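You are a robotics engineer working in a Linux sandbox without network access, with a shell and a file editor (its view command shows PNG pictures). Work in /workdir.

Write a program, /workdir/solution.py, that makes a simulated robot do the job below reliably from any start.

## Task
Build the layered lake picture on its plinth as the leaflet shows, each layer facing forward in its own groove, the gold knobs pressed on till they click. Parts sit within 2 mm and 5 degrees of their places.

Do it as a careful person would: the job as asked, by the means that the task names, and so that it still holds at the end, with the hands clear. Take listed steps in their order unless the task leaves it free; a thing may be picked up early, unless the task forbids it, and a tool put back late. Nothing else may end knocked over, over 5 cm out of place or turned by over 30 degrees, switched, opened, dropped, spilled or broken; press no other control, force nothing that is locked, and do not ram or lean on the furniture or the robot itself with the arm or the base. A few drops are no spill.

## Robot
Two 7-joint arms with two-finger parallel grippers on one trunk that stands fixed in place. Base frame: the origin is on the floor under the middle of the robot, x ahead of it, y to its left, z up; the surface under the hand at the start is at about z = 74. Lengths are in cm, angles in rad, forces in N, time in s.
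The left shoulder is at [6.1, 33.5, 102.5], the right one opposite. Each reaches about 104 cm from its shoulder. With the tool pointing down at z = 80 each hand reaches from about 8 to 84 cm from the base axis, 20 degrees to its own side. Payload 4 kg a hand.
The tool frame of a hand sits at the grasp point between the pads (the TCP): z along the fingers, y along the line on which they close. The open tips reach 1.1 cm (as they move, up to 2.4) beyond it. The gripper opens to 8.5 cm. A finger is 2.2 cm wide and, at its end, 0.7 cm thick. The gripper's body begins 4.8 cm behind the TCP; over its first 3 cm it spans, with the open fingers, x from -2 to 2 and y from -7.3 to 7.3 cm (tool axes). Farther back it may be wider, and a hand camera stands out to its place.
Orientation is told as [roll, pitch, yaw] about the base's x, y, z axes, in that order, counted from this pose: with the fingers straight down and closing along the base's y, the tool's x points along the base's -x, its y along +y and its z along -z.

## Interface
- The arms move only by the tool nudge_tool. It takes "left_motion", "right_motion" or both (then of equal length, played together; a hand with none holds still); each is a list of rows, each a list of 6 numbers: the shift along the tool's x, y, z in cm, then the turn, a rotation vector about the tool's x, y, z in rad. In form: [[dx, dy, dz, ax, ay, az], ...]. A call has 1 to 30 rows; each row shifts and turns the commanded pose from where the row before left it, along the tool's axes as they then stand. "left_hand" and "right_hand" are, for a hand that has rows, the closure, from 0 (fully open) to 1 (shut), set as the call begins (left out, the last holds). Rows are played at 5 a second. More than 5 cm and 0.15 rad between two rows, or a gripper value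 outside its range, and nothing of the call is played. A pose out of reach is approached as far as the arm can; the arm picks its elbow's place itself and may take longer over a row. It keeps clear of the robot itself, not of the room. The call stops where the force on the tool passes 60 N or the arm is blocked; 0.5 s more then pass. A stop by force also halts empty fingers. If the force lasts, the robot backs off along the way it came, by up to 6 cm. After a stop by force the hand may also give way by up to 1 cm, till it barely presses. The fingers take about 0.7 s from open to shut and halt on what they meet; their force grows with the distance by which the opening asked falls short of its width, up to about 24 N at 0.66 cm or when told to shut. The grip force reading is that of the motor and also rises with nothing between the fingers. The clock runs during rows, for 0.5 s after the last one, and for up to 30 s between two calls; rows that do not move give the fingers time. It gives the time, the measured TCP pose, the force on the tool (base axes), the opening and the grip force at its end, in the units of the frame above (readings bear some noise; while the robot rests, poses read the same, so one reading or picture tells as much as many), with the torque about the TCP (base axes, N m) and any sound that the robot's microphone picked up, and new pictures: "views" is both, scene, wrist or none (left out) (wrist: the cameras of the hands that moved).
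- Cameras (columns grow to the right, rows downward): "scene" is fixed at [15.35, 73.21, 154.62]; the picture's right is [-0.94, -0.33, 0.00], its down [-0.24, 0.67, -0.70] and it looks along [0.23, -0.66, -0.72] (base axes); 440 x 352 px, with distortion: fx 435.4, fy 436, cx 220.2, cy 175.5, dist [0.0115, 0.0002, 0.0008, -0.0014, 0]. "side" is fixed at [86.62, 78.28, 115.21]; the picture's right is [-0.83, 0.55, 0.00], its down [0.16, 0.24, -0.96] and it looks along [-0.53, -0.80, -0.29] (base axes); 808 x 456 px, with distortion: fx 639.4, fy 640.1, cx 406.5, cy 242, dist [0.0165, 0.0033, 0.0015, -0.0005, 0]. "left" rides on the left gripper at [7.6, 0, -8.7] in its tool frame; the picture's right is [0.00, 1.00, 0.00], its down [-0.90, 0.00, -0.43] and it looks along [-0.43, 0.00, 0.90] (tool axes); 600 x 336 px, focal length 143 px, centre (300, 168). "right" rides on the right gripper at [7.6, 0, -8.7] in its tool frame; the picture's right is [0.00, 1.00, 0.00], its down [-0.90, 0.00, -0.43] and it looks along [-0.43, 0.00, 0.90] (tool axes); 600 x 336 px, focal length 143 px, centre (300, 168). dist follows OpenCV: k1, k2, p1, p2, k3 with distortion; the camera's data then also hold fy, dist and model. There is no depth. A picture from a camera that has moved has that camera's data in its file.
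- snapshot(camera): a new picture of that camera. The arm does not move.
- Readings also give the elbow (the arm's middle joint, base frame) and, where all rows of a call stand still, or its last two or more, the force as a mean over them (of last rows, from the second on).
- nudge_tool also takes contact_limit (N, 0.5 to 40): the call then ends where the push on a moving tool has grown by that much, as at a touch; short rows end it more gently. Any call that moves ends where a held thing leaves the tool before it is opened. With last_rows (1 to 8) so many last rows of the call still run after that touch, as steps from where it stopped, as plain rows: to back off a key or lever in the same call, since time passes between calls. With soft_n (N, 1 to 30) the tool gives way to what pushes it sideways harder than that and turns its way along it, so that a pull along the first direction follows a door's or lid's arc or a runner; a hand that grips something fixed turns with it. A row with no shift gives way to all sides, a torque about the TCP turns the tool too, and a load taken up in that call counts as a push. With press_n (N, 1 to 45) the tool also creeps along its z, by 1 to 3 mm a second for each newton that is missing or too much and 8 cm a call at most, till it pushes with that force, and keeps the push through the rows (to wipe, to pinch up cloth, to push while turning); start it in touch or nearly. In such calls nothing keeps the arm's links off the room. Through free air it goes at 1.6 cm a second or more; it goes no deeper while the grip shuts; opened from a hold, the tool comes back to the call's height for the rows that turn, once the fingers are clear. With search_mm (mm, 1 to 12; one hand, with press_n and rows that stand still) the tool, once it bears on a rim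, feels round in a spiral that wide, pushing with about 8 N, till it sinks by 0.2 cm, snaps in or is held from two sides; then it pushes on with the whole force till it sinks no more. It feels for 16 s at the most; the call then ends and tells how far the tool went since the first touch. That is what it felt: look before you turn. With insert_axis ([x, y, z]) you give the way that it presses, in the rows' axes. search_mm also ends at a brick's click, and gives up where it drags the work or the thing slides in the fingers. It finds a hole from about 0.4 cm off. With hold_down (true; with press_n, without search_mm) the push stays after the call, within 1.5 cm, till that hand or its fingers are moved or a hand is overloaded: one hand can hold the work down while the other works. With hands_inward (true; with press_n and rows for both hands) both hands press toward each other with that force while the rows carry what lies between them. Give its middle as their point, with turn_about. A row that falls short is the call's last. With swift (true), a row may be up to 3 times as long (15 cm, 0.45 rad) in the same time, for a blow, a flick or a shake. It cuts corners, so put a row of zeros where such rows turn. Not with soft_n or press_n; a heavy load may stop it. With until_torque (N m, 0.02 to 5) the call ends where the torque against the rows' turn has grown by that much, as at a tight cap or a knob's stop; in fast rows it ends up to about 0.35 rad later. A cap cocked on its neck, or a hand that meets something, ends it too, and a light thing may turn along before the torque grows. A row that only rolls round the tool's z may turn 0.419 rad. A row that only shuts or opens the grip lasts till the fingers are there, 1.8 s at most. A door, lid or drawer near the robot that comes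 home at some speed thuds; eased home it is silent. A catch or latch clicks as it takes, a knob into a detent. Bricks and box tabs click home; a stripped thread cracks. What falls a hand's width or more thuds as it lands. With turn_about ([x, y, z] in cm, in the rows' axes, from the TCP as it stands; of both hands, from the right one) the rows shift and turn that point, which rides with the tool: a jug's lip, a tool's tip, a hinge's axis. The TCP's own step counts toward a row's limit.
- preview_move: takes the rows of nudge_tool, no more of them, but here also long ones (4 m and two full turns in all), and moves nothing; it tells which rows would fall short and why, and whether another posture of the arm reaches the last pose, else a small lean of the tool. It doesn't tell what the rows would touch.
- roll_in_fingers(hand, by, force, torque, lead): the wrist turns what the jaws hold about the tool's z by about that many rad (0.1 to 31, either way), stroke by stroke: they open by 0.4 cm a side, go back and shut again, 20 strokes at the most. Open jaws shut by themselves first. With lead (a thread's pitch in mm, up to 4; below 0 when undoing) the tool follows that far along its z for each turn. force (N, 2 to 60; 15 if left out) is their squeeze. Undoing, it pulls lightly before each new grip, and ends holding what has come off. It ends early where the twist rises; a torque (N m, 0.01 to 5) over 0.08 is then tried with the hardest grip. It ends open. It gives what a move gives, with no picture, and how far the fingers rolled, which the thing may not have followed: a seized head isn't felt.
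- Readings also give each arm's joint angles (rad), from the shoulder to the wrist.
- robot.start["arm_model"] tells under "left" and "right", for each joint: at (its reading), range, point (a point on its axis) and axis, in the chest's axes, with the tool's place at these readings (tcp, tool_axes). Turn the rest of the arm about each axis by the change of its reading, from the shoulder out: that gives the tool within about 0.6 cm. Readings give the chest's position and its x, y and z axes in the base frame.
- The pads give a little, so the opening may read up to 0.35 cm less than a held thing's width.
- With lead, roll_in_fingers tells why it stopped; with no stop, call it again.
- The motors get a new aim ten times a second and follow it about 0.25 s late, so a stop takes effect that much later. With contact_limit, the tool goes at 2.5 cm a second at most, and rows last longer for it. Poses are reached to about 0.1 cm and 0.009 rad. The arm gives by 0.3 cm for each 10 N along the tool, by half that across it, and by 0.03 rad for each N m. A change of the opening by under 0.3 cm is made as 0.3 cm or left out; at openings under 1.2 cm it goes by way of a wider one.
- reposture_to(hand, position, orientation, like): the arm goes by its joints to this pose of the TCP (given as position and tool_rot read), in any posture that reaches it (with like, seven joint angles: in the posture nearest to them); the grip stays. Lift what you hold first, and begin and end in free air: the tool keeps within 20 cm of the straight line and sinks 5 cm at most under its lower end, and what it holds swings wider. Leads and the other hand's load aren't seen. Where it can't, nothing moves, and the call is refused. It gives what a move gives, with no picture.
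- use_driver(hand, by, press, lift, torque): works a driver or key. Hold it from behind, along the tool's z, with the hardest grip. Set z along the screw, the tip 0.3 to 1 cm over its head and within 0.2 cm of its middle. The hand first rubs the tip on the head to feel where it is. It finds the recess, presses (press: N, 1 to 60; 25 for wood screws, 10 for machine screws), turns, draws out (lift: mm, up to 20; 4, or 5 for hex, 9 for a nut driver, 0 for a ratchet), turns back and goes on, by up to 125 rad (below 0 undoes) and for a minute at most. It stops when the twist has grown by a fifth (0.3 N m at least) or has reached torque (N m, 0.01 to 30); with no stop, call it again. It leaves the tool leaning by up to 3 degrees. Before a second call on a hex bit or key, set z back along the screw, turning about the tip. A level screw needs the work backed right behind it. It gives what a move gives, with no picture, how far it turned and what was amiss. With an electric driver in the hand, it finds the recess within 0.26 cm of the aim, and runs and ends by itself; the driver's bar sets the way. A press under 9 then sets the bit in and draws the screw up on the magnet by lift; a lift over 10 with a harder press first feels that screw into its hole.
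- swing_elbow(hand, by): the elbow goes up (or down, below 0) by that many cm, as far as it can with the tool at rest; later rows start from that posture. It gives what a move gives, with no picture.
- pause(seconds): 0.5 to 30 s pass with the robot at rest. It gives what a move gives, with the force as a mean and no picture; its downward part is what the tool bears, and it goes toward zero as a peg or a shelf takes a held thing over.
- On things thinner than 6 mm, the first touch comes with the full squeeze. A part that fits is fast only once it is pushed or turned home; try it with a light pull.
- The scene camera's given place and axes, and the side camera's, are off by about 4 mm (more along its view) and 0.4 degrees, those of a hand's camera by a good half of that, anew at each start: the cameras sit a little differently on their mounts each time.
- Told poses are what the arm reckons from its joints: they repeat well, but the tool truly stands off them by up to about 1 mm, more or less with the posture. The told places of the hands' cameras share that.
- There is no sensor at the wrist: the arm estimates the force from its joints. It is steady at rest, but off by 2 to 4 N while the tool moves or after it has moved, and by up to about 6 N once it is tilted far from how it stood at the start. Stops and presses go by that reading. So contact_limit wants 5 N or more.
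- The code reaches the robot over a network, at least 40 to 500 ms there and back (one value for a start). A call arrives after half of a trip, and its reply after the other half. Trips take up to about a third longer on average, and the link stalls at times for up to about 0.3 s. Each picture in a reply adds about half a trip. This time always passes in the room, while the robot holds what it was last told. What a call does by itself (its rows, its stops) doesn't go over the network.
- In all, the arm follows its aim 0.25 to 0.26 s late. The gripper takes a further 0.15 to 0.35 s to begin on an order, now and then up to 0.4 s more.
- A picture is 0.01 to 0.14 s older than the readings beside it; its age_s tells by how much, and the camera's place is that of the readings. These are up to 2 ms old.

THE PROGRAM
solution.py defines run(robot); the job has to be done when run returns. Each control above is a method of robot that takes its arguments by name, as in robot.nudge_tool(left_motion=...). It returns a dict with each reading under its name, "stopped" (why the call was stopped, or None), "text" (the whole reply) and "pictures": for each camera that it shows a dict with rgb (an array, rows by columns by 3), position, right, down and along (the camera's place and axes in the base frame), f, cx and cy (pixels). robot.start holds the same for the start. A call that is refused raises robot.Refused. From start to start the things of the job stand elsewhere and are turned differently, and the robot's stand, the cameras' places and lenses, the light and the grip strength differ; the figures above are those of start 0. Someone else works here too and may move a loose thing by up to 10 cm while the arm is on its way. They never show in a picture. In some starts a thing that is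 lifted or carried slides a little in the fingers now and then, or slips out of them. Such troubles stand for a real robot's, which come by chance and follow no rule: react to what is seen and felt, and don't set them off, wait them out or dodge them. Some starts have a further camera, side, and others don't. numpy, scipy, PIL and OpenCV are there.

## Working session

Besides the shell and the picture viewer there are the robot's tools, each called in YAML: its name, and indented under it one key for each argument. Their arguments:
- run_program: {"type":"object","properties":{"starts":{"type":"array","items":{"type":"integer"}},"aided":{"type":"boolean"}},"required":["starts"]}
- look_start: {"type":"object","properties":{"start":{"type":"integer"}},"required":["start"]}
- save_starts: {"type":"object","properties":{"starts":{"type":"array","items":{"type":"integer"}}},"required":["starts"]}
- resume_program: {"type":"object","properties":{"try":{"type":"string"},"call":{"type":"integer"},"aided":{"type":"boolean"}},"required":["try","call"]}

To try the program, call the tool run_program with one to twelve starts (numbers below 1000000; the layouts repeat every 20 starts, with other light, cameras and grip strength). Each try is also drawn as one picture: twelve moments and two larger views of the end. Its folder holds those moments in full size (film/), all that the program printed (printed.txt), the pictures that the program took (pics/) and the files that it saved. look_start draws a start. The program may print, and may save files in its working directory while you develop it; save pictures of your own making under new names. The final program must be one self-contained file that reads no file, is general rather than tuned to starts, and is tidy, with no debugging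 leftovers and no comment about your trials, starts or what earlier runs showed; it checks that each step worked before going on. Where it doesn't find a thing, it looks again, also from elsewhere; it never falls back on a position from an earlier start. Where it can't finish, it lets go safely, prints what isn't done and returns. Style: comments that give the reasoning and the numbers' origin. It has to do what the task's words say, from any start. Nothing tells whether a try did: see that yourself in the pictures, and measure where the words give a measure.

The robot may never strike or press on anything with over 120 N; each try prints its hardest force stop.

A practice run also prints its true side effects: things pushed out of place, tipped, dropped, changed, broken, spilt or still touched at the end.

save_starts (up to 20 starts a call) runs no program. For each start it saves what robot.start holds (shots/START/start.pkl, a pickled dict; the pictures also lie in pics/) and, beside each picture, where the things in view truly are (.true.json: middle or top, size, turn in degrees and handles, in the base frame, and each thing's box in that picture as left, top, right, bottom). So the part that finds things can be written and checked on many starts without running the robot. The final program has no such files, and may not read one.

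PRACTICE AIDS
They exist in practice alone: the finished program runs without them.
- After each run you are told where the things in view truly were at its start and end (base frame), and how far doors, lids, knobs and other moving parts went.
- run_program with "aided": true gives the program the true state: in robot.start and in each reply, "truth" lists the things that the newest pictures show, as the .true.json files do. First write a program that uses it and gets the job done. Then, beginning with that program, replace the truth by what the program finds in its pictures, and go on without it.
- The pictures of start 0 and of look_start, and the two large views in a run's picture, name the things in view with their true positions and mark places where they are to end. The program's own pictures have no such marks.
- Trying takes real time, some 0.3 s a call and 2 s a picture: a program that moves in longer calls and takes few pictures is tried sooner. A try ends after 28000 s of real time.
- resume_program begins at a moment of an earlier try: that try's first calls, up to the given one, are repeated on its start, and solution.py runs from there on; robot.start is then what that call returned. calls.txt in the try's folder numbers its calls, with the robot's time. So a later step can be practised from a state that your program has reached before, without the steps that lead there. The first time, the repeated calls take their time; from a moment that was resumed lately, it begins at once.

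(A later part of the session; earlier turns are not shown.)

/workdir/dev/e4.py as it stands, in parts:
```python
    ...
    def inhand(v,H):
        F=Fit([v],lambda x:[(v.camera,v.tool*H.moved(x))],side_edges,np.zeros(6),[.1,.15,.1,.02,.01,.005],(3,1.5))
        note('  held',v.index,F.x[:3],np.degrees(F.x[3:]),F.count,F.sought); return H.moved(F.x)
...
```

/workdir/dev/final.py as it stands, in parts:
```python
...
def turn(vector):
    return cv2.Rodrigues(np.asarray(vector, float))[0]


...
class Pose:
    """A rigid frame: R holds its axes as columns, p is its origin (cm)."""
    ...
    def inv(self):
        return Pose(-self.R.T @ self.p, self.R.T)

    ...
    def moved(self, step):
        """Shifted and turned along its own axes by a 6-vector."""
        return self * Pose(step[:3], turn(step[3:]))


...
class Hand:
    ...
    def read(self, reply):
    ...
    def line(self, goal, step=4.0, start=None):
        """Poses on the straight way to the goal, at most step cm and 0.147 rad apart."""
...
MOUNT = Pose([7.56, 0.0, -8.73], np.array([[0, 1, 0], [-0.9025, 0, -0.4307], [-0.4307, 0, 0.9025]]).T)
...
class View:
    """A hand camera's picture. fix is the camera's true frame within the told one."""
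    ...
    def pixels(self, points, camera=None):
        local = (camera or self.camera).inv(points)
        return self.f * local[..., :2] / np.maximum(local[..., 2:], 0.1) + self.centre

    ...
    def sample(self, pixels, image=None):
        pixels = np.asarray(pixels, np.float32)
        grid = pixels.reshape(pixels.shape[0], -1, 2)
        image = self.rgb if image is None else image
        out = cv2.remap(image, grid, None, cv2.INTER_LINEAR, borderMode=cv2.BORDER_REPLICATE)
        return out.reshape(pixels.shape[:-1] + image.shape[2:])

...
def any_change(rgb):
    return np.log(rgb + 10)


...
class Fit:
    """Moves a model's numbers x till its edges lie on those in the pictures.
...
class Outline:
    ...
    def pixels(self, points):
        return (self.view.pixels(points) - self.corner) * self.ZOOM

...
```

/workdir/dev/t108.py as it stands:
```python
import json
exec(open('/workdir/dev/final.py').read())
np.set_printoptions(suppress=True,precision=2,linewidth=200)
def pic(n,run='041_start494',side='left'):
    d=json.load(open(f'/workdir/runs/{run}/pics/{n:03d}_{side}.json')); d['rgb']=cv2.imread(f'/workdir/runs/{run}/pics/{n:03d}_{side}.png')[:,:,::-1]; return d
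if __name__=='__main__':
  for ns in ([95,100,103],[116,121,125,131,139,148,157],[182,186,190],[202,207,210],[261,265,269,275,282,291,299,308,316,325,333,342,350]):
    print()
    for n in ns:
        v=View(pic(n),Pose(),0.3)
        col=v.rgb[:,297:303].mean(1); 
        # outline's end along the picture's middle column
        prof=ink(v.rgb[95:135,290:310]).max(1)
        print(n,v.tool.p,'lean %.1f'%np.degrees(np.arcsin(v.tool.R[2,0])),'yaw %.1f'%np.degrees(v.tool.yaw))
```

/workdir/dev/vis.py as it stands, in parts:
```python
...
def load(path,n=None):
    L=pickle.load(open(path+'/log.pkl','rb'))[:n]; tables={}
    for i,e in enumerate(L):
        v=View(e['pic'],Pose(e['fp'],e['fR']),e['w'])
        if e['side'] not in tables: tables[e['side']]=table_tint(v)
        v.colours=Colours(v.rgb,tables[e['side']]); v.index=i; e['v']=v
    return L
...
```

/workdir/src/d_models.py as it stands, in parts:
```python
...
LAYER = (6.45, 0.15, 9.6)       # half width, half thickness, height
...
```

View /tmp/m.png

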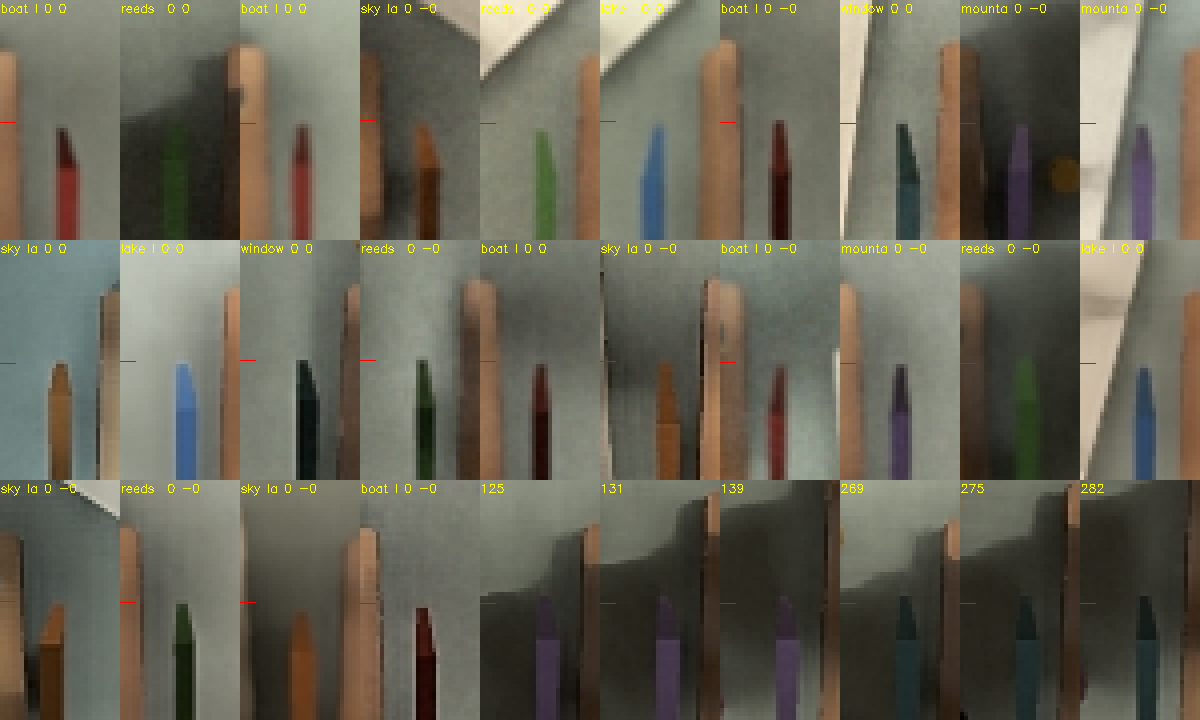

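View /tmp/m2.png

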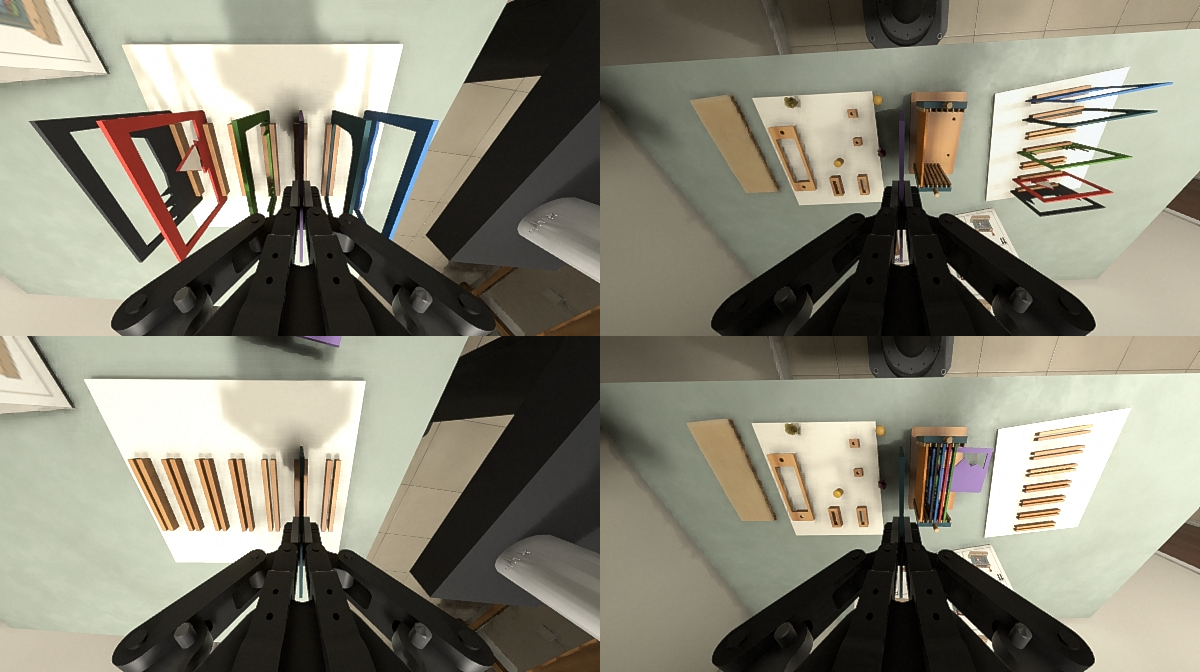

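```bash
cd /workdir; cat > dev/t111.py <<'E'
exec(open('/workdir/dev/t108.py').read().split("if __name__")[0])
import pickle
D,S=pickle.load(open('dev/inhand.pkl','rb'))

def stripe(view, at, gap=4.0, play=2.5):
    """How far a thin upright stripe near each of these pixels stands out from what lies on both sides of it."""
    spots = at[:, None] + np.arange(-play, play + 0.1, 0.5)[:, None] * [1, 0]
    middle, left, right = (any_change(view.sample(spots + [k * gap, 0])) for k in (0, -1, 1))
    return np.maximum(np.minimum(middle - left, middle - right), np.minimum(left - middle, right - middle)).max((1, 2))

def layer_turn(view, held, dbg=False):
    pivot = Pose(held([0, 0, LAYER[2] - 0.5]))
    corner = pivot.inv(held([np.sign(held.inv(MOUNT.p)[0]) * LAYER[0], 0, 0]))
    angles = np.arange(-0.2, 0.3, 0.004)
    at = view.pixels((view.tool * pivot)([turn([0, a, 0]) @ corner for a in angles]))
    c = stripe(view, at)
    k = np.argmax(np.cumsum(np.minimum(c, 0.22) - 0.14))
    n = 8
    if k < n+4 or k > len(c) - n-5: return np.nan, 0, 0
    inner, outer = c[k - n - 4:k - n+1].mean(), c[k + n:k + n + 5].mean()
    share = np.clip((c[k - n:k + n] - outer) / (inner - outer), 0, 1)
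    if dbg: print(at[[0,-1]], np.round(c[k-20:k+20:2],2))
    return angles[k - n] + 0.004 * (share.sum()-0.5), inner, outer

def old(view, held):
    pivot = Pose(held([0, 0, LAYER[2]-0.5]))
    def slid(x): return pivot.moved([x[0], 0, 0, 0, x[1], 0]) * pivot.inv * held
    fit = Fit([view], lambda x: [(view.camera, view.tool * slid(x))], layer_corner, [0, 0], [0.001, 0.1], (14, 4, 2))
    return fit.x[1] if fit.share>0.7 else np.nan
if __name__=='__main__':
    R=[]
    for d in D:
        v=View(d['pic'],Pose(d['fp'],d['fR']),d['w']); h=Pose(d['hp'],d['hR'])
        a,i,o=layer_turn(v,h,len(R)<2)
        R.append((np.degrees(a),np.degrees(old(v,h)),i,o,d['tilt'],d['lean']))
    R=np.array(R)
    ok=(R[:,4]==0)&(np.abs(R[:,5])<0.6)
    for j in (0,1): print('new old'.split()[j],np.isnan(R[ok,j]).sum(),np.nanpercentile(R[ok,j],[0,1,5,25,50,75,95,99,100]))
    print('inner',np.percentile(R[ok,2],[0,1,5,50]),'outer',np.percentile(R[ok,3],[50,95,99,100]))
    for k in np.where(~ok|~(np.abs(R[:,0])<1.7))[0]: print(k,D[k]['run'],D[k]['i'],D[k]['name'][:6],R[k])
    h=Pose(D[0]['hp'],D[0]['hR'])
    for n in (125,131,139,148,157,269,275,282,291):
        v=View(pic(n),Pose(),0.3); a,i,o=layer_turn(v,h); print(n,'%.1f %.2f %.2f old %.1f'%(np.degrees(a),i,o,np.degrees(old(v,h))))
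E
python3 dev/t111.py
```

```text
[[300.33 125.23]
 [300.51  83.69]] [ 0.94  0.85  0.8   0.75  0.74  0.71  0.68  0.58  0.45  0.29  0.16  0.07  0.03  0.03  0.02  0.01 -0.01  0.02  0.05  0.03]
[[300.33 125.99]
 [300.51  84.85]] [ 0.95  0.88  0.81  0.73  0.74  0.75  0.73  0.62  0.48  0.33  0.19  0.09  0.03 -0.    0.02  0.02  0.01 -0.01  0.    0.02]
new 65 [-7.35 -2.5  -1.89 -1.27 -0.74 -0.3   0.45  1.47  4.29]
old 13 [-2.37 -2.11 -1.59 -1.03 -0.61 -0.18  0.33  0.88  4.05]
inner [0.   0.   0.   0.66] outer [0.01 0.07 0.12 0.15]
3 021_start200 51 lake l [-1.98 -1.74  0.55  0.02  0.   -0.04]
27 021_start205 35 lake l [-2.38 -2.35  1.33  0.01  0.   -0.21]
31 021_start207 23 sky la [-1.91 -1.62  0.35 -0.01  0.   -0.29]
33 021_start207 31 pines  [-1.89 -1.87  0.75 -0.02  0.   -0.13]
38 021_start208 23 sky la [-0.44 -0.15  0.97  0.03  1.    0.27]
45 021_start209 24 sky la [-2.18 -1.52  0.64  0.03  0.   -0.03]
46 021_start209 28 mounta [-0.85 -0.82  0.65  0.01  1.   -0.13]
47 021_start209 32 pines  [-1.98 -1.7   0.89  0.02  0.    0.12]
49 021_start209 40 boat l [-2.04 -1.64  0.78  0.03  0.   -0.09]
52 021_start211 23 sky la [  nan -0.59  0.    0.    0.    0.18]
53 021_start211 27 mounta [  nan -1.07  0.    0.    0.    0.15]
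54 021_start211 31 pines  [  nan -0.56  0.    0.    0.    0.08]
55 021_start211 35 lake l [  nan -0.89  0.    0.    0.    0.13]
56 021_start211 39 boat l [  nan -0.51  0.    0.    0.    0.19]
57 021_start211 43 reeds  [  nan -1.1   0.    0.    0.   -0.03]
58 021_start211 47 window [  nan -0.68  0.    0.    0.    0.15]
61 021_start212 31 pines  [-0.55 -0.45  0.85 -0.02  1.    0.31]
70 021_start214 39 boat l [1.72 1.26 0.46 0.09 0.   0.06]
72 021_start214 47 window [-6.56   nan  0.33  0.13  0.   -0.08]
80 029_start15 67 window [  nan -1.08  0.    0.    0.    0.2 ]
83 031_start200 27 mounta [ 0.06  0.72  0.7   0.04  2.   -0.32]
84 031_start200 63 lake l [-1.85 -1.79  0.54  0.01  0.    0.15]
97 031_start205 35 lake l [-2.25 -2.14  1.3   0.02  0.   -0.08]
101 031_start211 23 sky la [  nan -0.18  0.    0.    0.   -0.12]
102 031_start211 27 mounta [  nan -0.58  0.    0.    0.    0.12]
103 031_start211 31 pines  [  nan -0.53  0.    0.    1.    0.3 ]
104 031_start211 35 lake l [  nan -0.34  0.    0.    0.    0.08]
105 031_start211 39 boat l [  nan -0.83  0.    0.    0.    0.33]
106 031_start211 43 reeds  [  nan -0.42  0.    0.    0.    0.06]
107 031_start211 47 window [  nan -0.58  0.    0.    0.    0.02]
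109 031_start214 27 mounta [0.81  nan 0.41 0.06 1.   0.07]
117 031_start216 51 lake l [-0.3   0.01  1.05  0.04  1.    0.49]
128 031_start302 27 mounta [-0.53 -0.27  1.19  0.02  1.   -0.16]
132 031_start313 37 lake l [-1.81 -1.49  0.34 -0.1   0.   -0.02]
136 031_start315 24 sky la [  nan -0.95  0.    0.    0.    0.1 ]
137 031_start315 28 mounta [  nan -0.75  0.    0.    0.   -0.27]
139 031_start315 36 lake l [-1.9  -1.63  0.99  0.04  0.    0.15]
140 031_start315 40 boat l [  nan -0.74  0.    0.    0.   -0.22]
141 031_start315 44 reeds  [  nan -0.89  0.    0.    0.    0.1 ]
158 032_start205 30 mounta [ 0.52  0.55  0.75  0.04  1.   -0.06]
160 032_start205 38 lake l [-2.3  -2.27  1.29  0.03  0.   -0.13]
166 032_start216 31 pines  [1.63 1.93 1.33 0.06 1.   0.18]
184 032_start306 47 window [-1.84 -1.4   0.95  0.06  0.    0.3 ]
188 032_start313 38 lake l [-1.87 -1.71  0.24 -0.08  0.    0.21]
200 032_start409 34 mounta [ 0.96  1.33  0.66 -0.01  1.    0.  ]
207 032_start410 27 mounta [  nan -0.58  0.    0.    0.   -0.06]
210 032_start410 64 window [-3.03   nan  0.19  0.13  0.   -0.01]
212 032_start412 27 mounta [ 4.29   nan  0.14  0.07  0.   -0.02]
213 032_start412 31 pines  [-7.35 -0.79  0.18  0.04  0.    0.  ]
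217 032_start412 47 window [-6.88   nan  0.38  0.12  0.    0.02]
226 032_start418 31 mounta [-0.42 -0.52  0.69  0.03  1.   -0.11]
251 033_start422 44 reeds  [-1.81 -1.41  0.51  0.01  0.    0.15]
253 033_start424 23 sky la [-1.8  -1.09  0.3  -0.02  0.   -0.01]
260 033_start424 48 window [-1.74 -1.25  0.51 -0.04  0.   -0.08]
264 033_start425 35 lake l [-2.51 -2.34  1.29  0.04  0.   -0.05]
268 033_start426 24 sky la [  nan -0.93  0.    0.    0.    0.1 ]
269 033_start426 28 mounta [  nan -1.31  0.    0.    0.   -0.  ]
270 033_start426 32 pines  [  nan -1.06  0.    0.    0.    0.07]
271 033_start426 36 lake l [  nan -1.21  0.    0.    0.    0.23]
272 033_start426 40 boat l [  nan -1.06  0.    0.    0.    0.06]
273 033_start426 44 reeds  [  nan -0.69  0.    0.    0.    0.21]
274 033_start426 48 window [  nan -1.1   0.    0.    0.    0.15]
281 033_start428 23 sky la [-0.64 -0.74  0.95  0.05  1.   -0.24]
286 033_start428 43 reeds  [-0.48 -0.44  1.08  0.07  1.   -0.09]
287 033_start428 47 window [-0.64 -0.57  1.37  0.04  1.    0.08]
288 033_start431 29 sky la [  nan  0.12  0.    0.    0.   -0.08]
289 033_start431 33 mounta [  nan -1.46  0.    0.    2.   -0.01]
290 033_start431 37 pines  [  nan -0.06  0.    0.    0.    0.03]
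291 033_start431 41 lake l [  nan -0.25  0.    0.    0.   -0.  ]
292 033_start431 45 boat l [  nan -0.29  0.    0.    0.    0.01]
293 033_start431 49 reeds  [  nan -0.02  0.    0.    0.   -0.05]
294 033_start431 53 window [  nan -0.31  0.    0.    0.    0.06]
302 033_start435 25 sky la [  nan -0.39  0.    0.    0.    0.11]
303 033_start435 29 mounta [  nan -0.69  0.    0.    0.   -0.2 ]
310 033_start439 44 reeds  [-0.57 -0.51  0.93  0.02  1.   -0.32]
317 035_start15 29 mounta [  nan -0.67  0.    0.    0.    0.03]
318 035_start15 30 mounta [  nan -0.51  0.    0.    0.   -0.26]
319 035_start15 34 pines  [  nan -0.64  0.    0.    0.   -0.13]
320 035_start15 35 pines  [  nan  5.96  0.    0.    7.   -0.3 ]
322 035_start15 40 lake l [2.75 2.77 1.27 0.01 3.   0.07]
323 035_start15 44 boat l [  nan -0.47  0.    0.    0.    0.02]
324 035_start15 45 boat l [  nan  1.69  0.    0.    2.   -0.16]
326 035_start4 28 mounta [-0.08 -0.19  0.13 -0.06  1.   -0.06]
329 035_start4 34 pines  [-5.35 -5.38  1.17 -0.07 11.    0.23]
330 035_start4 35 pines  [-5.4  -5.54  1.53 -0.07 10.   -4.77]
331 035_start4 36 pines  [-5.39 -5.62  1.42 -0.07 10.   -5.25]
332 035_start4 37 pines  [-5.43 -5.6   1.66 -0.06 11.   -5.2 ]
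333 035_start4 38 pines  [-5.4  -5.6   1.4  -0.07 11.   -5.21]
334 035_start4 39 pines  [-6.11 -6.15  1.52 -0.06 15.   -5.12]
335 035_start4 40 pines  [-6.38 -6.38  1.37 -0.07 17.   -5.66]
336 035_start4 41 pines  [  nan   nan  0.    0.   42.   -5.91]
337 035_start4 42 pines  [   nan   1.93   0.     0.    41.   -12.75]
338 035_start4 43 pines  [   nan  -1.63   0.     0.    45.   -15.26]
339 035_start4 44 pines  [   nan  -6.98   0.     0.    47.   -18.17]
341 035_start4 73 lake l [ 5.4   5.29  0.33 -0.06  6.   -0.06]
343 035_start4 78 boat l [-6.55 -6.68  0.8  -0.06  7.   -0.4 ]
346 036_start8 23 sky la [-1.88 -1.48  1.01  0.03  0.    0.24]
350 037_start440 35 lake l [-2.08 -2.09  0.7  -0.01  0.   -0.01]
368 037_start446 25 sky la [  nan -0.59  0.    0.    0.    0.06]
369 037_start446 29 mounta [  nan -0.79  0.    0.    0.   -0.23]
370 037_start446 33 pines  [  nan -0.87  0.    0.    0.   -0.14]
371 037_start446 37 lake l [  nan -1.16  0.    0.    0.    0.17]
372 037_start446 61 reeds  [  nan -1.25  0.    0.    0.    0.14]
373 037_start446 65 window [  nan -1.03  0.    0.    0.   -0.03]
388 037_start451 23 sky la [  nan -1.08  0.    0.    0.    0.07]
389 037_start451 27 mounta [  nan -1.86  0.    0.    0.    0.09]
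390 037_start451 31 pines  [-2.12 -1.43  0.82  0.09  0.    0.17]
391 037_start451 35 lake l [  nan -1.9   0.    0.    0.    0.12]
392 037_start451 39 boat l [  nan -1.39  0.    0.    0.    0.06]
393 037_start451 43 reeds  [  nan -1.08  0.    0.    0.   -0.01]
394 037_start451 47 window [  nan -1.76  0.    0.    0.    0.13]
395 037_start453 23 sky la [-1.5  -1.    0.6   0.03  1.    0.02]
403 037_start454 28 mounta [-2.38  4.05  0.2   0.12  0.   -0.19]
404 037_start454 29 mounta [ 0.79   nan  0.3   0.03  3.   -3.32]
411 037_start456 28 mounta [-1.95 -1.85  0.75  0.04  2.    0.2 ]
432 038_start461 27 mounta [-1.71 -1.57  0.21 -0.01  0.    0.04]
443 038_start462 43 reeds  [-1.57 -1.52  0.47 -0.    1.   -0.34]
444 038_start464 23 sky la [-1.71 -1.21  0.49 -0.06  0.   -0.07]
454 038_start465 35 lake l [-2.37 -2.37  1.53  0.01  0.   -0.03]
458 038_start466 23 sky la [  nan -0.52  0.    0.    0.    0.01]
460 038_start466 31 pines  [  nan -0.57  0.    0.    0.    0.  ]
461 038_start466 35 lake l [  nan -1.22  0.    0.    0.   -0.11]
462 038_start466 39 boat l [  nan -0.91  0.    0.    0.    0.12]
463 038_start466 61 window [  nan -1.02  0.    0.    0.    0.02]
470 038_start467 48 window [-0.84 -0.56  0.78 -0.05  1.   -0.47]
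471 038_start470 23 sky la [-1.89 -1.89  0.37  0.01  0.   -0.17]
473 038_start470 31 pines  [-1.9  -1.81  0.9  -0.    0.   -0.11]
478 038_start471 23 sky la [  nan -0.65  0.    0.    0.   -0.24]
479 038_start471 27 mounta [  nan -1.36  0.    0.    0.   -0.05]
480 038_start471 31 pines  [  nan -0.99  0.    0.    0.    0.26]
481 038_start471 35 lake l [  nan -1.03  0.    0.    0.    0.11]
483 038_start471 43 reeds  [  nan -1.19  0.    0.    0.   -0.12]
484 038_start471 47 window [  nan -0.93  0.    0.    0.   -0.07]
489 038_start472 41 boat l [-0.8  -0.36  0.45  0.05  1.   -0.32]
500 038_start475 27 mounta [  nan -0.08  0.    0.    0.   -0.02]
501 038_start475 31 pines  [  nan -0.21  0.    0.    0.    0.01]
503 038_start475 39 boat l [  nan -0.64  0.    0.    0.   -0.28]
505 038_start475 47 window [  nan -0.63  0.    0.    0.   -0.11]
508 038_start478 31 pines  [-1.72 -1.5   0.98  0.04  0.    0.22]
125 0.3 0.20 -0.06 old 3.3
131 0.5 0.32 0.07 old 8.8
139 0.4 0.29 0.05 old nan
148 -1.6 0.67 -0.00 old nan
157 -1.8 0.33 -0.00 old nan
269 0.5 0.46 -0.03 old 4.8
275 -0.8 0.34 0.07 old 10.5
282 0.1 0.55 0.04 old nan
291 -6.1 1.14 -0.01 old -6.0
```

```bash
cd /workdir; cat > dev/t112.py <<'E'
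exec(open('/workdir/dev/t111.py').read().split("if __name__=='__main__':\n    R=")[0])
import sys
tiles=[]
def tile(rgb,at,label):
    x,y=int(round(at[0])),int(round(at[1]))
    c=np.clip(rgb[max(y-30,0):y+30,x-15:x+15]*1.4,0,255)
    c=cv2.resize(np.uint8(c),(120*3//2,240*3//2),interpolation=cv2.INTER_NEAREST)
    cv2.line(c,(0,int((at[1]-(y-30)+0.5)*6)),(15,int((at[1]-(y-30)+0.5)*6)),(255,0,0),1)
    cv2.putText(c,label,(0,12),0,0.4,(255,255,0),1)
    return c
for k in map(int,sys.argv[1:]):
    d=D[k]; v=View(d['pic'],Pose(d['fp'],d['fR']),d['w']); h=Pose(d['hp'],d['hR'])
    end=np.sign((v.tool*h).inv(v.camera.p)[0])
    at=v.pixels((v.tool*h)([end*LAYER[0],0,0]))
    tiles.append(tile(v.rgb,at,'%d %s %.0f %.0f'%(k,d['name'][:6],d['tilt'],d['lean'])))
    print(k,at,v.pixels((v.tool*h)([end*LAYER[0],0,9.6])),h.p)
while len(tiles)%7: tiles.append(tiles[0]*0)
cv2.imwrite('/tmp/m.png',np.vstack([np.hstack(tiles[i:i+7]) for i in range(0,len(tiles),7)])[:,:,::-1])
E
python3 dev/t112.py 52 53 80 136 207 320 289 72 210 212 213 217 403 404
```

```text
52 [300.47 108.74] [301.49 117.86] [-0.1  -0.    9.25]
53 [300.47 107.57] [301.51 115.52] [ 0.02 -0.    9.25]
80 [299.71 109.24] [299.57 120.49] [0.08 0.   9.3 ]
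136 [299.2  105.66] [298.73 113.13] [0.16 0.   9.21]
207 [299.43 113.21] [299.55 128.3 ] [-0.   -0.    9.21]
320 [299.84 109.9 ] [300.27 122.31] [ 0.01 -0.    9.15]
289 [299.5  109.45] [299.23 120.95] [0.01 0.   9.21]
72 [300.46 109.61] [301.27 120.85] [-0.14 -0.    9.25]
210 [299.43 114.51] [299.55 130.86] [-0.15  0.    9.22]
212 [299.05 111.45] [298.38 123.28] [-0.02  0.    9.31]
213 [299.05 111.67] [298.36 123.86] [-0.03  0.    9.22]
217 [299.05 109.95] [298.37 120.3 ] [0.15 0.   9.3 ]
403 [297.75 109.31] [296.6  120.88] [-0.13  0.    9.17]
404 [297.75 109.31] [296.6  120.88] [-0.13  0.    9.17]
```

View /tmp/m.png

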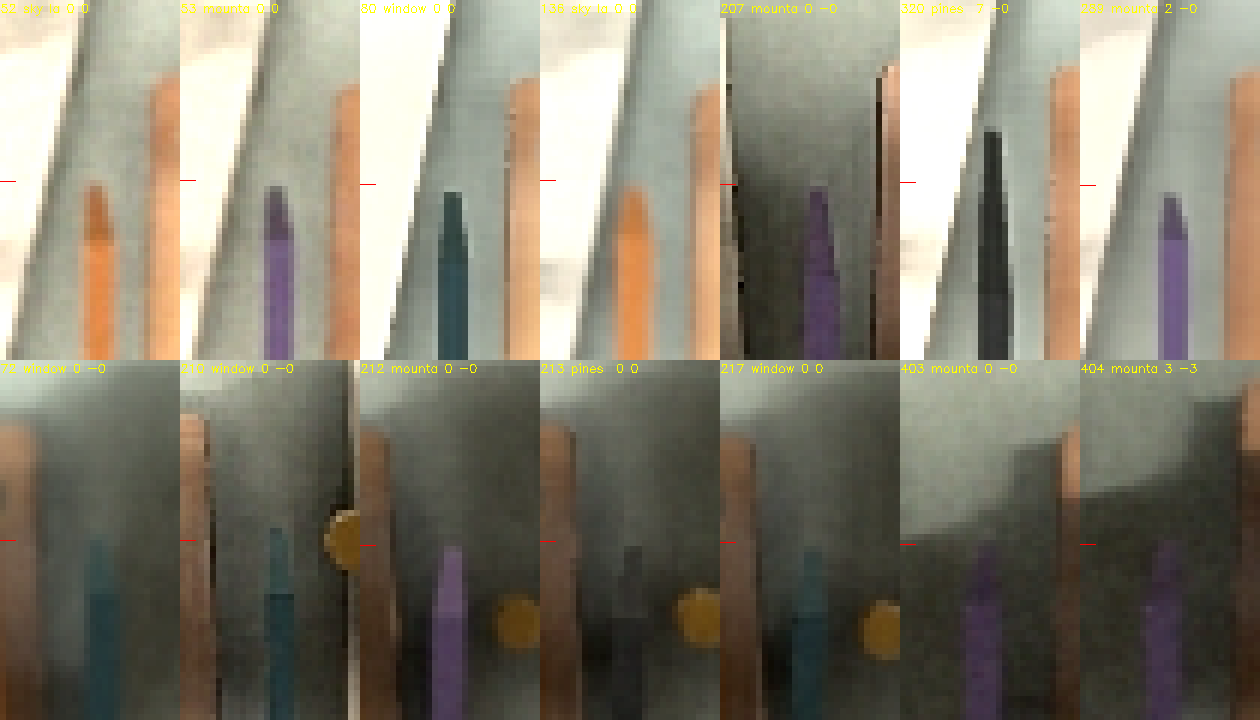

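```bash
cd /workdir; cat > dev/t113.py <<'E'
exec(open('/workdir/dev/t111.py').read().split("if __name__=='__main__':\n    R=")[0])
MIX=np.array([[1,0,0],[0,1,0],[0,0,1],[1,-1,0],[0,-1,1]]).T
def stripe(view, at, gap=3.5, play=1.0, mix=MIX):
    spots = at[:, None] + np.arange(-play, play + 0.1, 0.5)[:, None] * [1, 0]
    middle, left, right = (any_change(view.sample(spots + [k * gap, 0]))@mix for k in (0, -1, 1))
    return np.maximum(np.minimum(middle - left, middle - right), np.minimum(left - middle, right - middle)).max((1, 2))
def layer_turn(view, held, thr=0.12, **kw):
    pivot = Pose(held([0, 0, LAYER[2] - 0.5]))
    corner = pivot.inv(held([np.sign(held.inv(MOUNT.p)[0]) * LAYER[0], 0, 0]))
    angles = np.arange(-0.2, 0.3, 0.004)
    at = view.pixels((view.tool * pivot)([turn([0, a, 0]) @ corner for a in angles]))
    c = stripe(view, at, **kw)
    k = np.argmax(np.cumsum(np.minimum(c, 2*thr) - thr))
    n = 8
    if k < n+4 or k > len(c) - n-5: return np.nan, 0, 0
    inner, outer = c[k - n - 4:k - n+1].mean(), c[k + n:k + n + 5].mean()
    share = np.clip((c[k - n:k + n] - outer) / (inner - outer), 0, 1)
    return angles[k - n] + 0.004 * (share.sum()-0.5), inner, outer
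V=[(View(d['pic'],Pose(d['fp'],d['fR']),d['w']),Pose(d['hp'],d['hR'])) for d in D]
O=np.degrees([old(v,h) for v,h in V]); T=np.array([(d['tilt'],d['lean']) for d in D]); ok=(T[:,0]==0)&(np.abs(T[:,1])<0.6)
if __name__=='__main__':
  for gap,play,thr,mix in product((3,3.5),(0.5,1.0,1.5),(0.09,0.12,0.15),(MIX,np.eye(3))):
    R=np.array([layer_turn(v,h,thr,gap=gap,play=play,mix=mix) for v,h in V]); a=np.degrees(R[:,0]); tr=(R[:,1]-R[:,2]>0.15)
    bad=ok&tr&~(np.abs(a+0.7)<2.3)
    print(gap,play,thr,mix.shape[1],'untrusted',(~tr&ok).sum(),'bad',bad.sum(),np.where(bad)[0],a[bad],'vs old %.2f %.2f'%(np.nanmedian((a-O)[ok&tr]),np.nanstd((a-O)[ok&tr&~bad])))
E
python3 dev/t113.py
```

```text
3 0.5 0.09 5 untrusted 28 bad 3 [ 69  70 111] [1.91 2.01 1.81] vs old -0.11 0.29
3 0.5 0.09 3 untrusted 27 bad 5 [ 66  69  70 111 188] [ 1.64  1.91  2.01  1.81 -6.54] vs old -0.12 0.24
3 0.5 0.12 5 untrusted 25 bad 3 [ 69  70 111] [1.89 1.85 1.83] vs old -0.13 0.28
3 0.5 0.12 3 untrusted 26 bad 5 [ 66  69  70 111 188] [ 1.63  1.89  1.88  1.83 -6.62] vs old -0.13 0.23
3 0.5 0.15 5 untrusted 19 bad 3 [ 69  70 111] [1.85 1.82 1.82] vs old -0.13 0.22
3 0.5 0.15 3 untrusted 20 bad 5 [ 66  69  70 111 188] [ 1.61  1.85  1.89  1.82 -6.62] vs old -0.14 0.23
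3 1.0 0.09 5 untrusted 38 bad 4 [ 69  70 111 112] [1.93 2.14 1.81 1.6 ] vs old -0.12 0.30
3 1.0 0.09 3 untrusted 30 bad 5 [ 69  70 111 112 188] [ 1.93  2.14  1.81  1.65 -6.54] vs old -0.13 0.24
3 1.0 0.12 5 untrusted 25 bad 3 [ 69  70 111] [1.91 1.84 1.83] vs old -0.13 0.30
3 1.0 0.12 3 untrusted 29 bad 4 [ 69  70 111 188] [ 1.91  1.87  1.83 -6.62] vs old -0.15 0.24
3 1.0 0.15 5 untrusted 20 bad 3 [ 69  70 111] [1.87 1.78 1.82] vs old -0.14 0.30
3 1.0 0.15 3 untrusted 23 bad 4 [ 69  70 111 188] [ 1.87  1.85  1.82 -6.62] vs old -0.15 0.23
3 1.5 0.09 5 untrusted 62 bad 4 [ 69  70 111 112] [1.93 2.87 1.81 1.6 ] vs old -0.11 0.31
3 1.5 0.09 3 untrusted 59 bad 5 [ 69  70 111 112 188] [ 1.93  2.87  1.81  1.65 -6.54] vs old -0.12 0.24
3 1.5 0.12 5 untrusted 28 bad 3 [ 69  70 111] [1.91 1.78 1.83] vs old -0.14 0.30
3 1.5 0.12 3 untrusted 30 bad 4 [ 69  70 111 188] [ 1.91  1.81  1.83 -6.62] vs old -0.15 0.24
3 1.5 0.15 5 untrusted 24 bad 3 [ 69  70 111] [1.87 1.69 1.82] vs old -0.15 0.30
3 1.5 0.15 3 untrusted 26 bad 4 [ 69  70 111 188] [ 1.87  1.75  1.82 -6.62] vs old -0.16 0.24
3.5 0.5 0.09 5 untrusted 37 bad 3 [ 69  70 111] [1.78 2.09 1.73] vs old -0.14 0.30
3.5 0.5 0.09 3 untrusted 33 bad 5 [ 66  69  70 111 188] [ 1.61  1.78  2.09  1.73 -6.36] vs old -0.15 0.24
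3.5 0.5 0.12 5 untrusted 24 bad 3 [ 69  70 111] [1.73 1.83 1.72] vs old -0.15 0.29
3.5 0.5 0.12 3 untrusted 27 bad 4 [ 69  70 111 188] [ 1.73  1.83  1.72 -6.47] vs old -0.16 0.24
3.5 0.5 0.15 5 untrusted 14 bad 4 [ 68  69  70 111] [-6.6   1.7   1.75  1.71] vs old -0.16 0.29
3.5 0.5 0.15 3 untrusted 20 bad 5 [ 68  69  70 111 188] [-6.6   1.7   1.75  1.71 -6.56] vs old -0.17 0.23
3.5 1.0 0.09 5 untrusted 55 bad 4 [ 69  70 111 112] [1.8  2.54 1.73 1.73] vs old -0.15 0.31
3.5 1.0 0.09 3 untrusted 54 bad 5 [ 69  70 111 112 188] [ 1.8   2.54  1.73  1.74 -6.36] vs old -0.15 0.30
3.5 1.0 0.12 5 untrusted 26 bad 4 [ 69  70 111 112] [1.76 1.93 1.72 1.62] vs old -0.16 0.30
3.5 1.0 0.12 3 untrusted 29 bad 5 [ 69  70 111 112 188] [ 1.76  1.93  1.72  1.65 -6.5 ] vs old -0.17 0.24
3.5 1.0 0.15 5 untrusted 24 bad 3 [ 69  70 111] [1.72 1.74 1.71] vs old -0.17 0.30
3.5 1.0 0.15 3 untrusted 24 bad 5 [ 69  70 111 188 217] [ 1.72  1.74  1.71 -6.64 -6.62] vs old -0.18 0.24
3.5 1.5 0.09 5 untrusted 85 bad 4 [ 69  70 111 112] [1.8  2.67 1.73 2.23] vs old -0.13 0.31
3.5 1.5 0.09 3 untrusted 86 bad 5 [ 69  70 111 112 188] [ 1.8   2.67  1.73  2.23 -6.36] vs old -0.14 0.30
3.5 1.5 0.12 5 untrusted 44 bad 4 [ 69  70 111 112] [1.76 1.85 1.72 1.64] vs old -0.16 0.30
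3.5 1.5 0.12 3 untrusted 43 bad 6 [ 69  70  72 111 112 188] [ 1.76  1.85 -6.58  1.72  1.67 -6.5 ] vs old -0.17 0.24
3.5 1.5 0.15 5 untrusted 24 bad 3 [ 69  70 111] [1.72 1.68 1.71] vs old -0.18 0.30
3.5 1.5 0.15 3 untrusted 23 bad 7 [ 69  70  72 111 114 188 217] [ 1.72  1.68 -6.56  1.71 -6.37 -6.64 -6.62] vs old -0.18 0.24
```

```bash
cd /workdir; cat > dev/t114.py <<'E'
exec(open('/workdir/dev/t111.py').read().split("if __name__=='__main__':\n    R=")[0])
rng=np.random.default_rng(2)
print(S[0]['plinth'],S[0]['layer'])
tiles=[]
def tile(rgb,label):
    c=np.uint8(np.clip(rgb[70:190,270:330]*1.2,0,255)); c=cv2.resize(c,None,fx=3,fy=3,interpolation=cv2.INTER_NEAREST)
    cv2.putText(c,label,(0,12),0,0.4,(255,255,0),1); return c
for k in rng.choice(len(S),12,replace=False):
    d=S[k]; v=View(d['pic'],Pose(d['fp'],d['fR']),d['w']); tiles.append(tile(v.rgb,'%d %s'%(k,d['name'])))
for n in (180,200): tiles.append(tile(pic(n)['rgb'],str(n)))
cv2.imwrite('/tmp/m.png',np.vstack([np.hstack(tiles[i:i+7]) for i in range(0,len(tiles),7)])[:,:,::-1])
E
python3 dev/t114.py; ls runs/041_start494/pics | tr '\n' ' ' | sed 's/_[a-z]*.json//g' | cut -c1-50; grep -n "class Layer" -A48 src/e_plan.py src/g_fallen.py | cut -d- -f3- | head -90; grep -n "def layer_tint" -A22 src/*.py | cut -d- -f3-
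```

```text
{'name': 'picture plinth', 'centre': [38.6, 9.5, 75.2], 'size': [18.0, 10.8, 2.4], 'yaw': 9.0, 'tilt': 0, 'foot_top_z': [74.0, 76.4]} {'name': 'window mount', 'centre': [38.8, 8.5, 81.2], 'size': [12.9, 0.3, 9.6], 'yaw': 9.0, 'tilt': 0, 'foot_top_z': [76.4, 86.0]}
000 000_left.png 000 000_right.png 000 000_scene.p
src/g_fallen.py:133:class Layer(Big):
    box, rise = LAYER_BOX, PANEL[2] + 3.5
    # The top bar sits deep in the pads. A lean serves where the rack is too near for the elbow;
    # a shift toward the camera's side, or a shallow hold, where something is in the way.
    usual = [Grip(hand_down([-shift * np.cos(yaw), 0, LAYER[2] - depth], yaw, lean) * Pose([0, 0, -finger_reach(0)]),
                  2 * LAYER[1], flaw)
             for lean, depth, shift, flaw in ((0, 2.8, 0, 0), (0.45, 2.1, 0, 0), (0, 2.8, 3, 12), (0, 1.5, 0, 15))
             for yaw in (0, np.pi)]

    def __init__(self, name, colour, hues, band):
        """colour is its tint against the table's; up to the height band it is solid."""
        self.name, self.colour, self.hues, self.band = name, colour, hues, band
        self.inner = np.r_[border(self.box, -0.4), [[x, 0, band - 0.5] for x in range(-4, 5, 2)]]
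        self.outer = np.array([*border(self.box, 0.4), *([x, 0, 8] for x in range(-4, 5, 2) if band < 8)])

    def unlike(self, seen):
        """How far a tint is from its own; lightness counts less, as it depends on the shade."""
        return np.linalg.norm((seen - self.colour) * [1, 1, 0.3], axis=-1)

    def cue(self, view):
        """Its own colour, so that a bar's inner edge isn't taken for the outer one."""
        return lambda rgb: -self.unlike(tint(rgb) - view.colours.base)

    def mask(self, colours):
        if self.hues:
            return colours.dyed(*self.hues, 0.27)
        # Grey, and darker than what lies either side of it; a shadow is wider.
        return ((colours.strength < 0.2)
                & (colours.light < np.minimum(ndimage.grey_closing(colours.light, 35) - 0.35, -0.3)))

    def faced(self, pose, _, last):
        """A layer falls on its lower edge and topples over that, so its length keeps its way."""
        even = not 1.5 < self.band < 8          # the outline doesn't tell top from bottom
        if pose.R[2, 2] < -0.3 or (even and pose.R[:, 2] @ (UP + 0.05 * (pose(self.middle) - last.p) * [1, 1, 0]) < 0):
            pose = self.flipped(pose, X)
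        return pose if pose.R[:, 0] @ last.R[:, 0] > 0 else self.flipped(pose, UP)

    def others(self, solid):
        """By its faces at any edge, or, with one finger through the cut-out, by a bar's two edges."""
        w, t, h = LAYER
        bar = 1.15 if self.band < 1.5 else 0.97
        rims = [(np.array([s * w, 0, z]), -s * X) for s in (-1, 1) for z in np.linspace(1.6, 8.5, 13)]
        rims += [(np.array([x, 0, h / 2 + s * h / 2]), -s * UP) for s in (-1, 1) for x in np.linspace(-5.4, 5.4, 9)]
        grips = []
        for point, inward in rims:
            grips += grips_at(point, inward, Y, 2 * t, 2.1, (0, -0.35, 0.35, -0.7, 0.7, -1.0, 1.0))
            finger = [point + (bar + a) * inward + b * np.cross(inward, Y)
                      for a in (0.5, 1.1) for b in (-1, -0.3, 0.3, 1)]
            doubt = solid(np.array(finger)) if self.band < 8 else 1
src/e_plan.py:190:def layer_tint(views, pose):
    """The tint of a layer's top bar, from the views that see it from aside."""
    samples = []
    for view in views:
        eye = pose.inv(view.camera.p)
        bar = pose([[x, np.sign(eye[1]) * LAYER[1], LAYER[2] - 0.45] for x in np.arange(-6, 6.1, 0.5)])
        seen = view.shows(bar)
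        if seen.sum() > 8:
            samples.append((abs(eye[1]) / eye[2], np.median(view.sample(view.pixels(bar[seen]), view.colours.tint), 0)))
    if not samples:
        raise Trouble("a layer isn't in sight")
    return max(samples, key=lambda sample: sample[0])[1]
```

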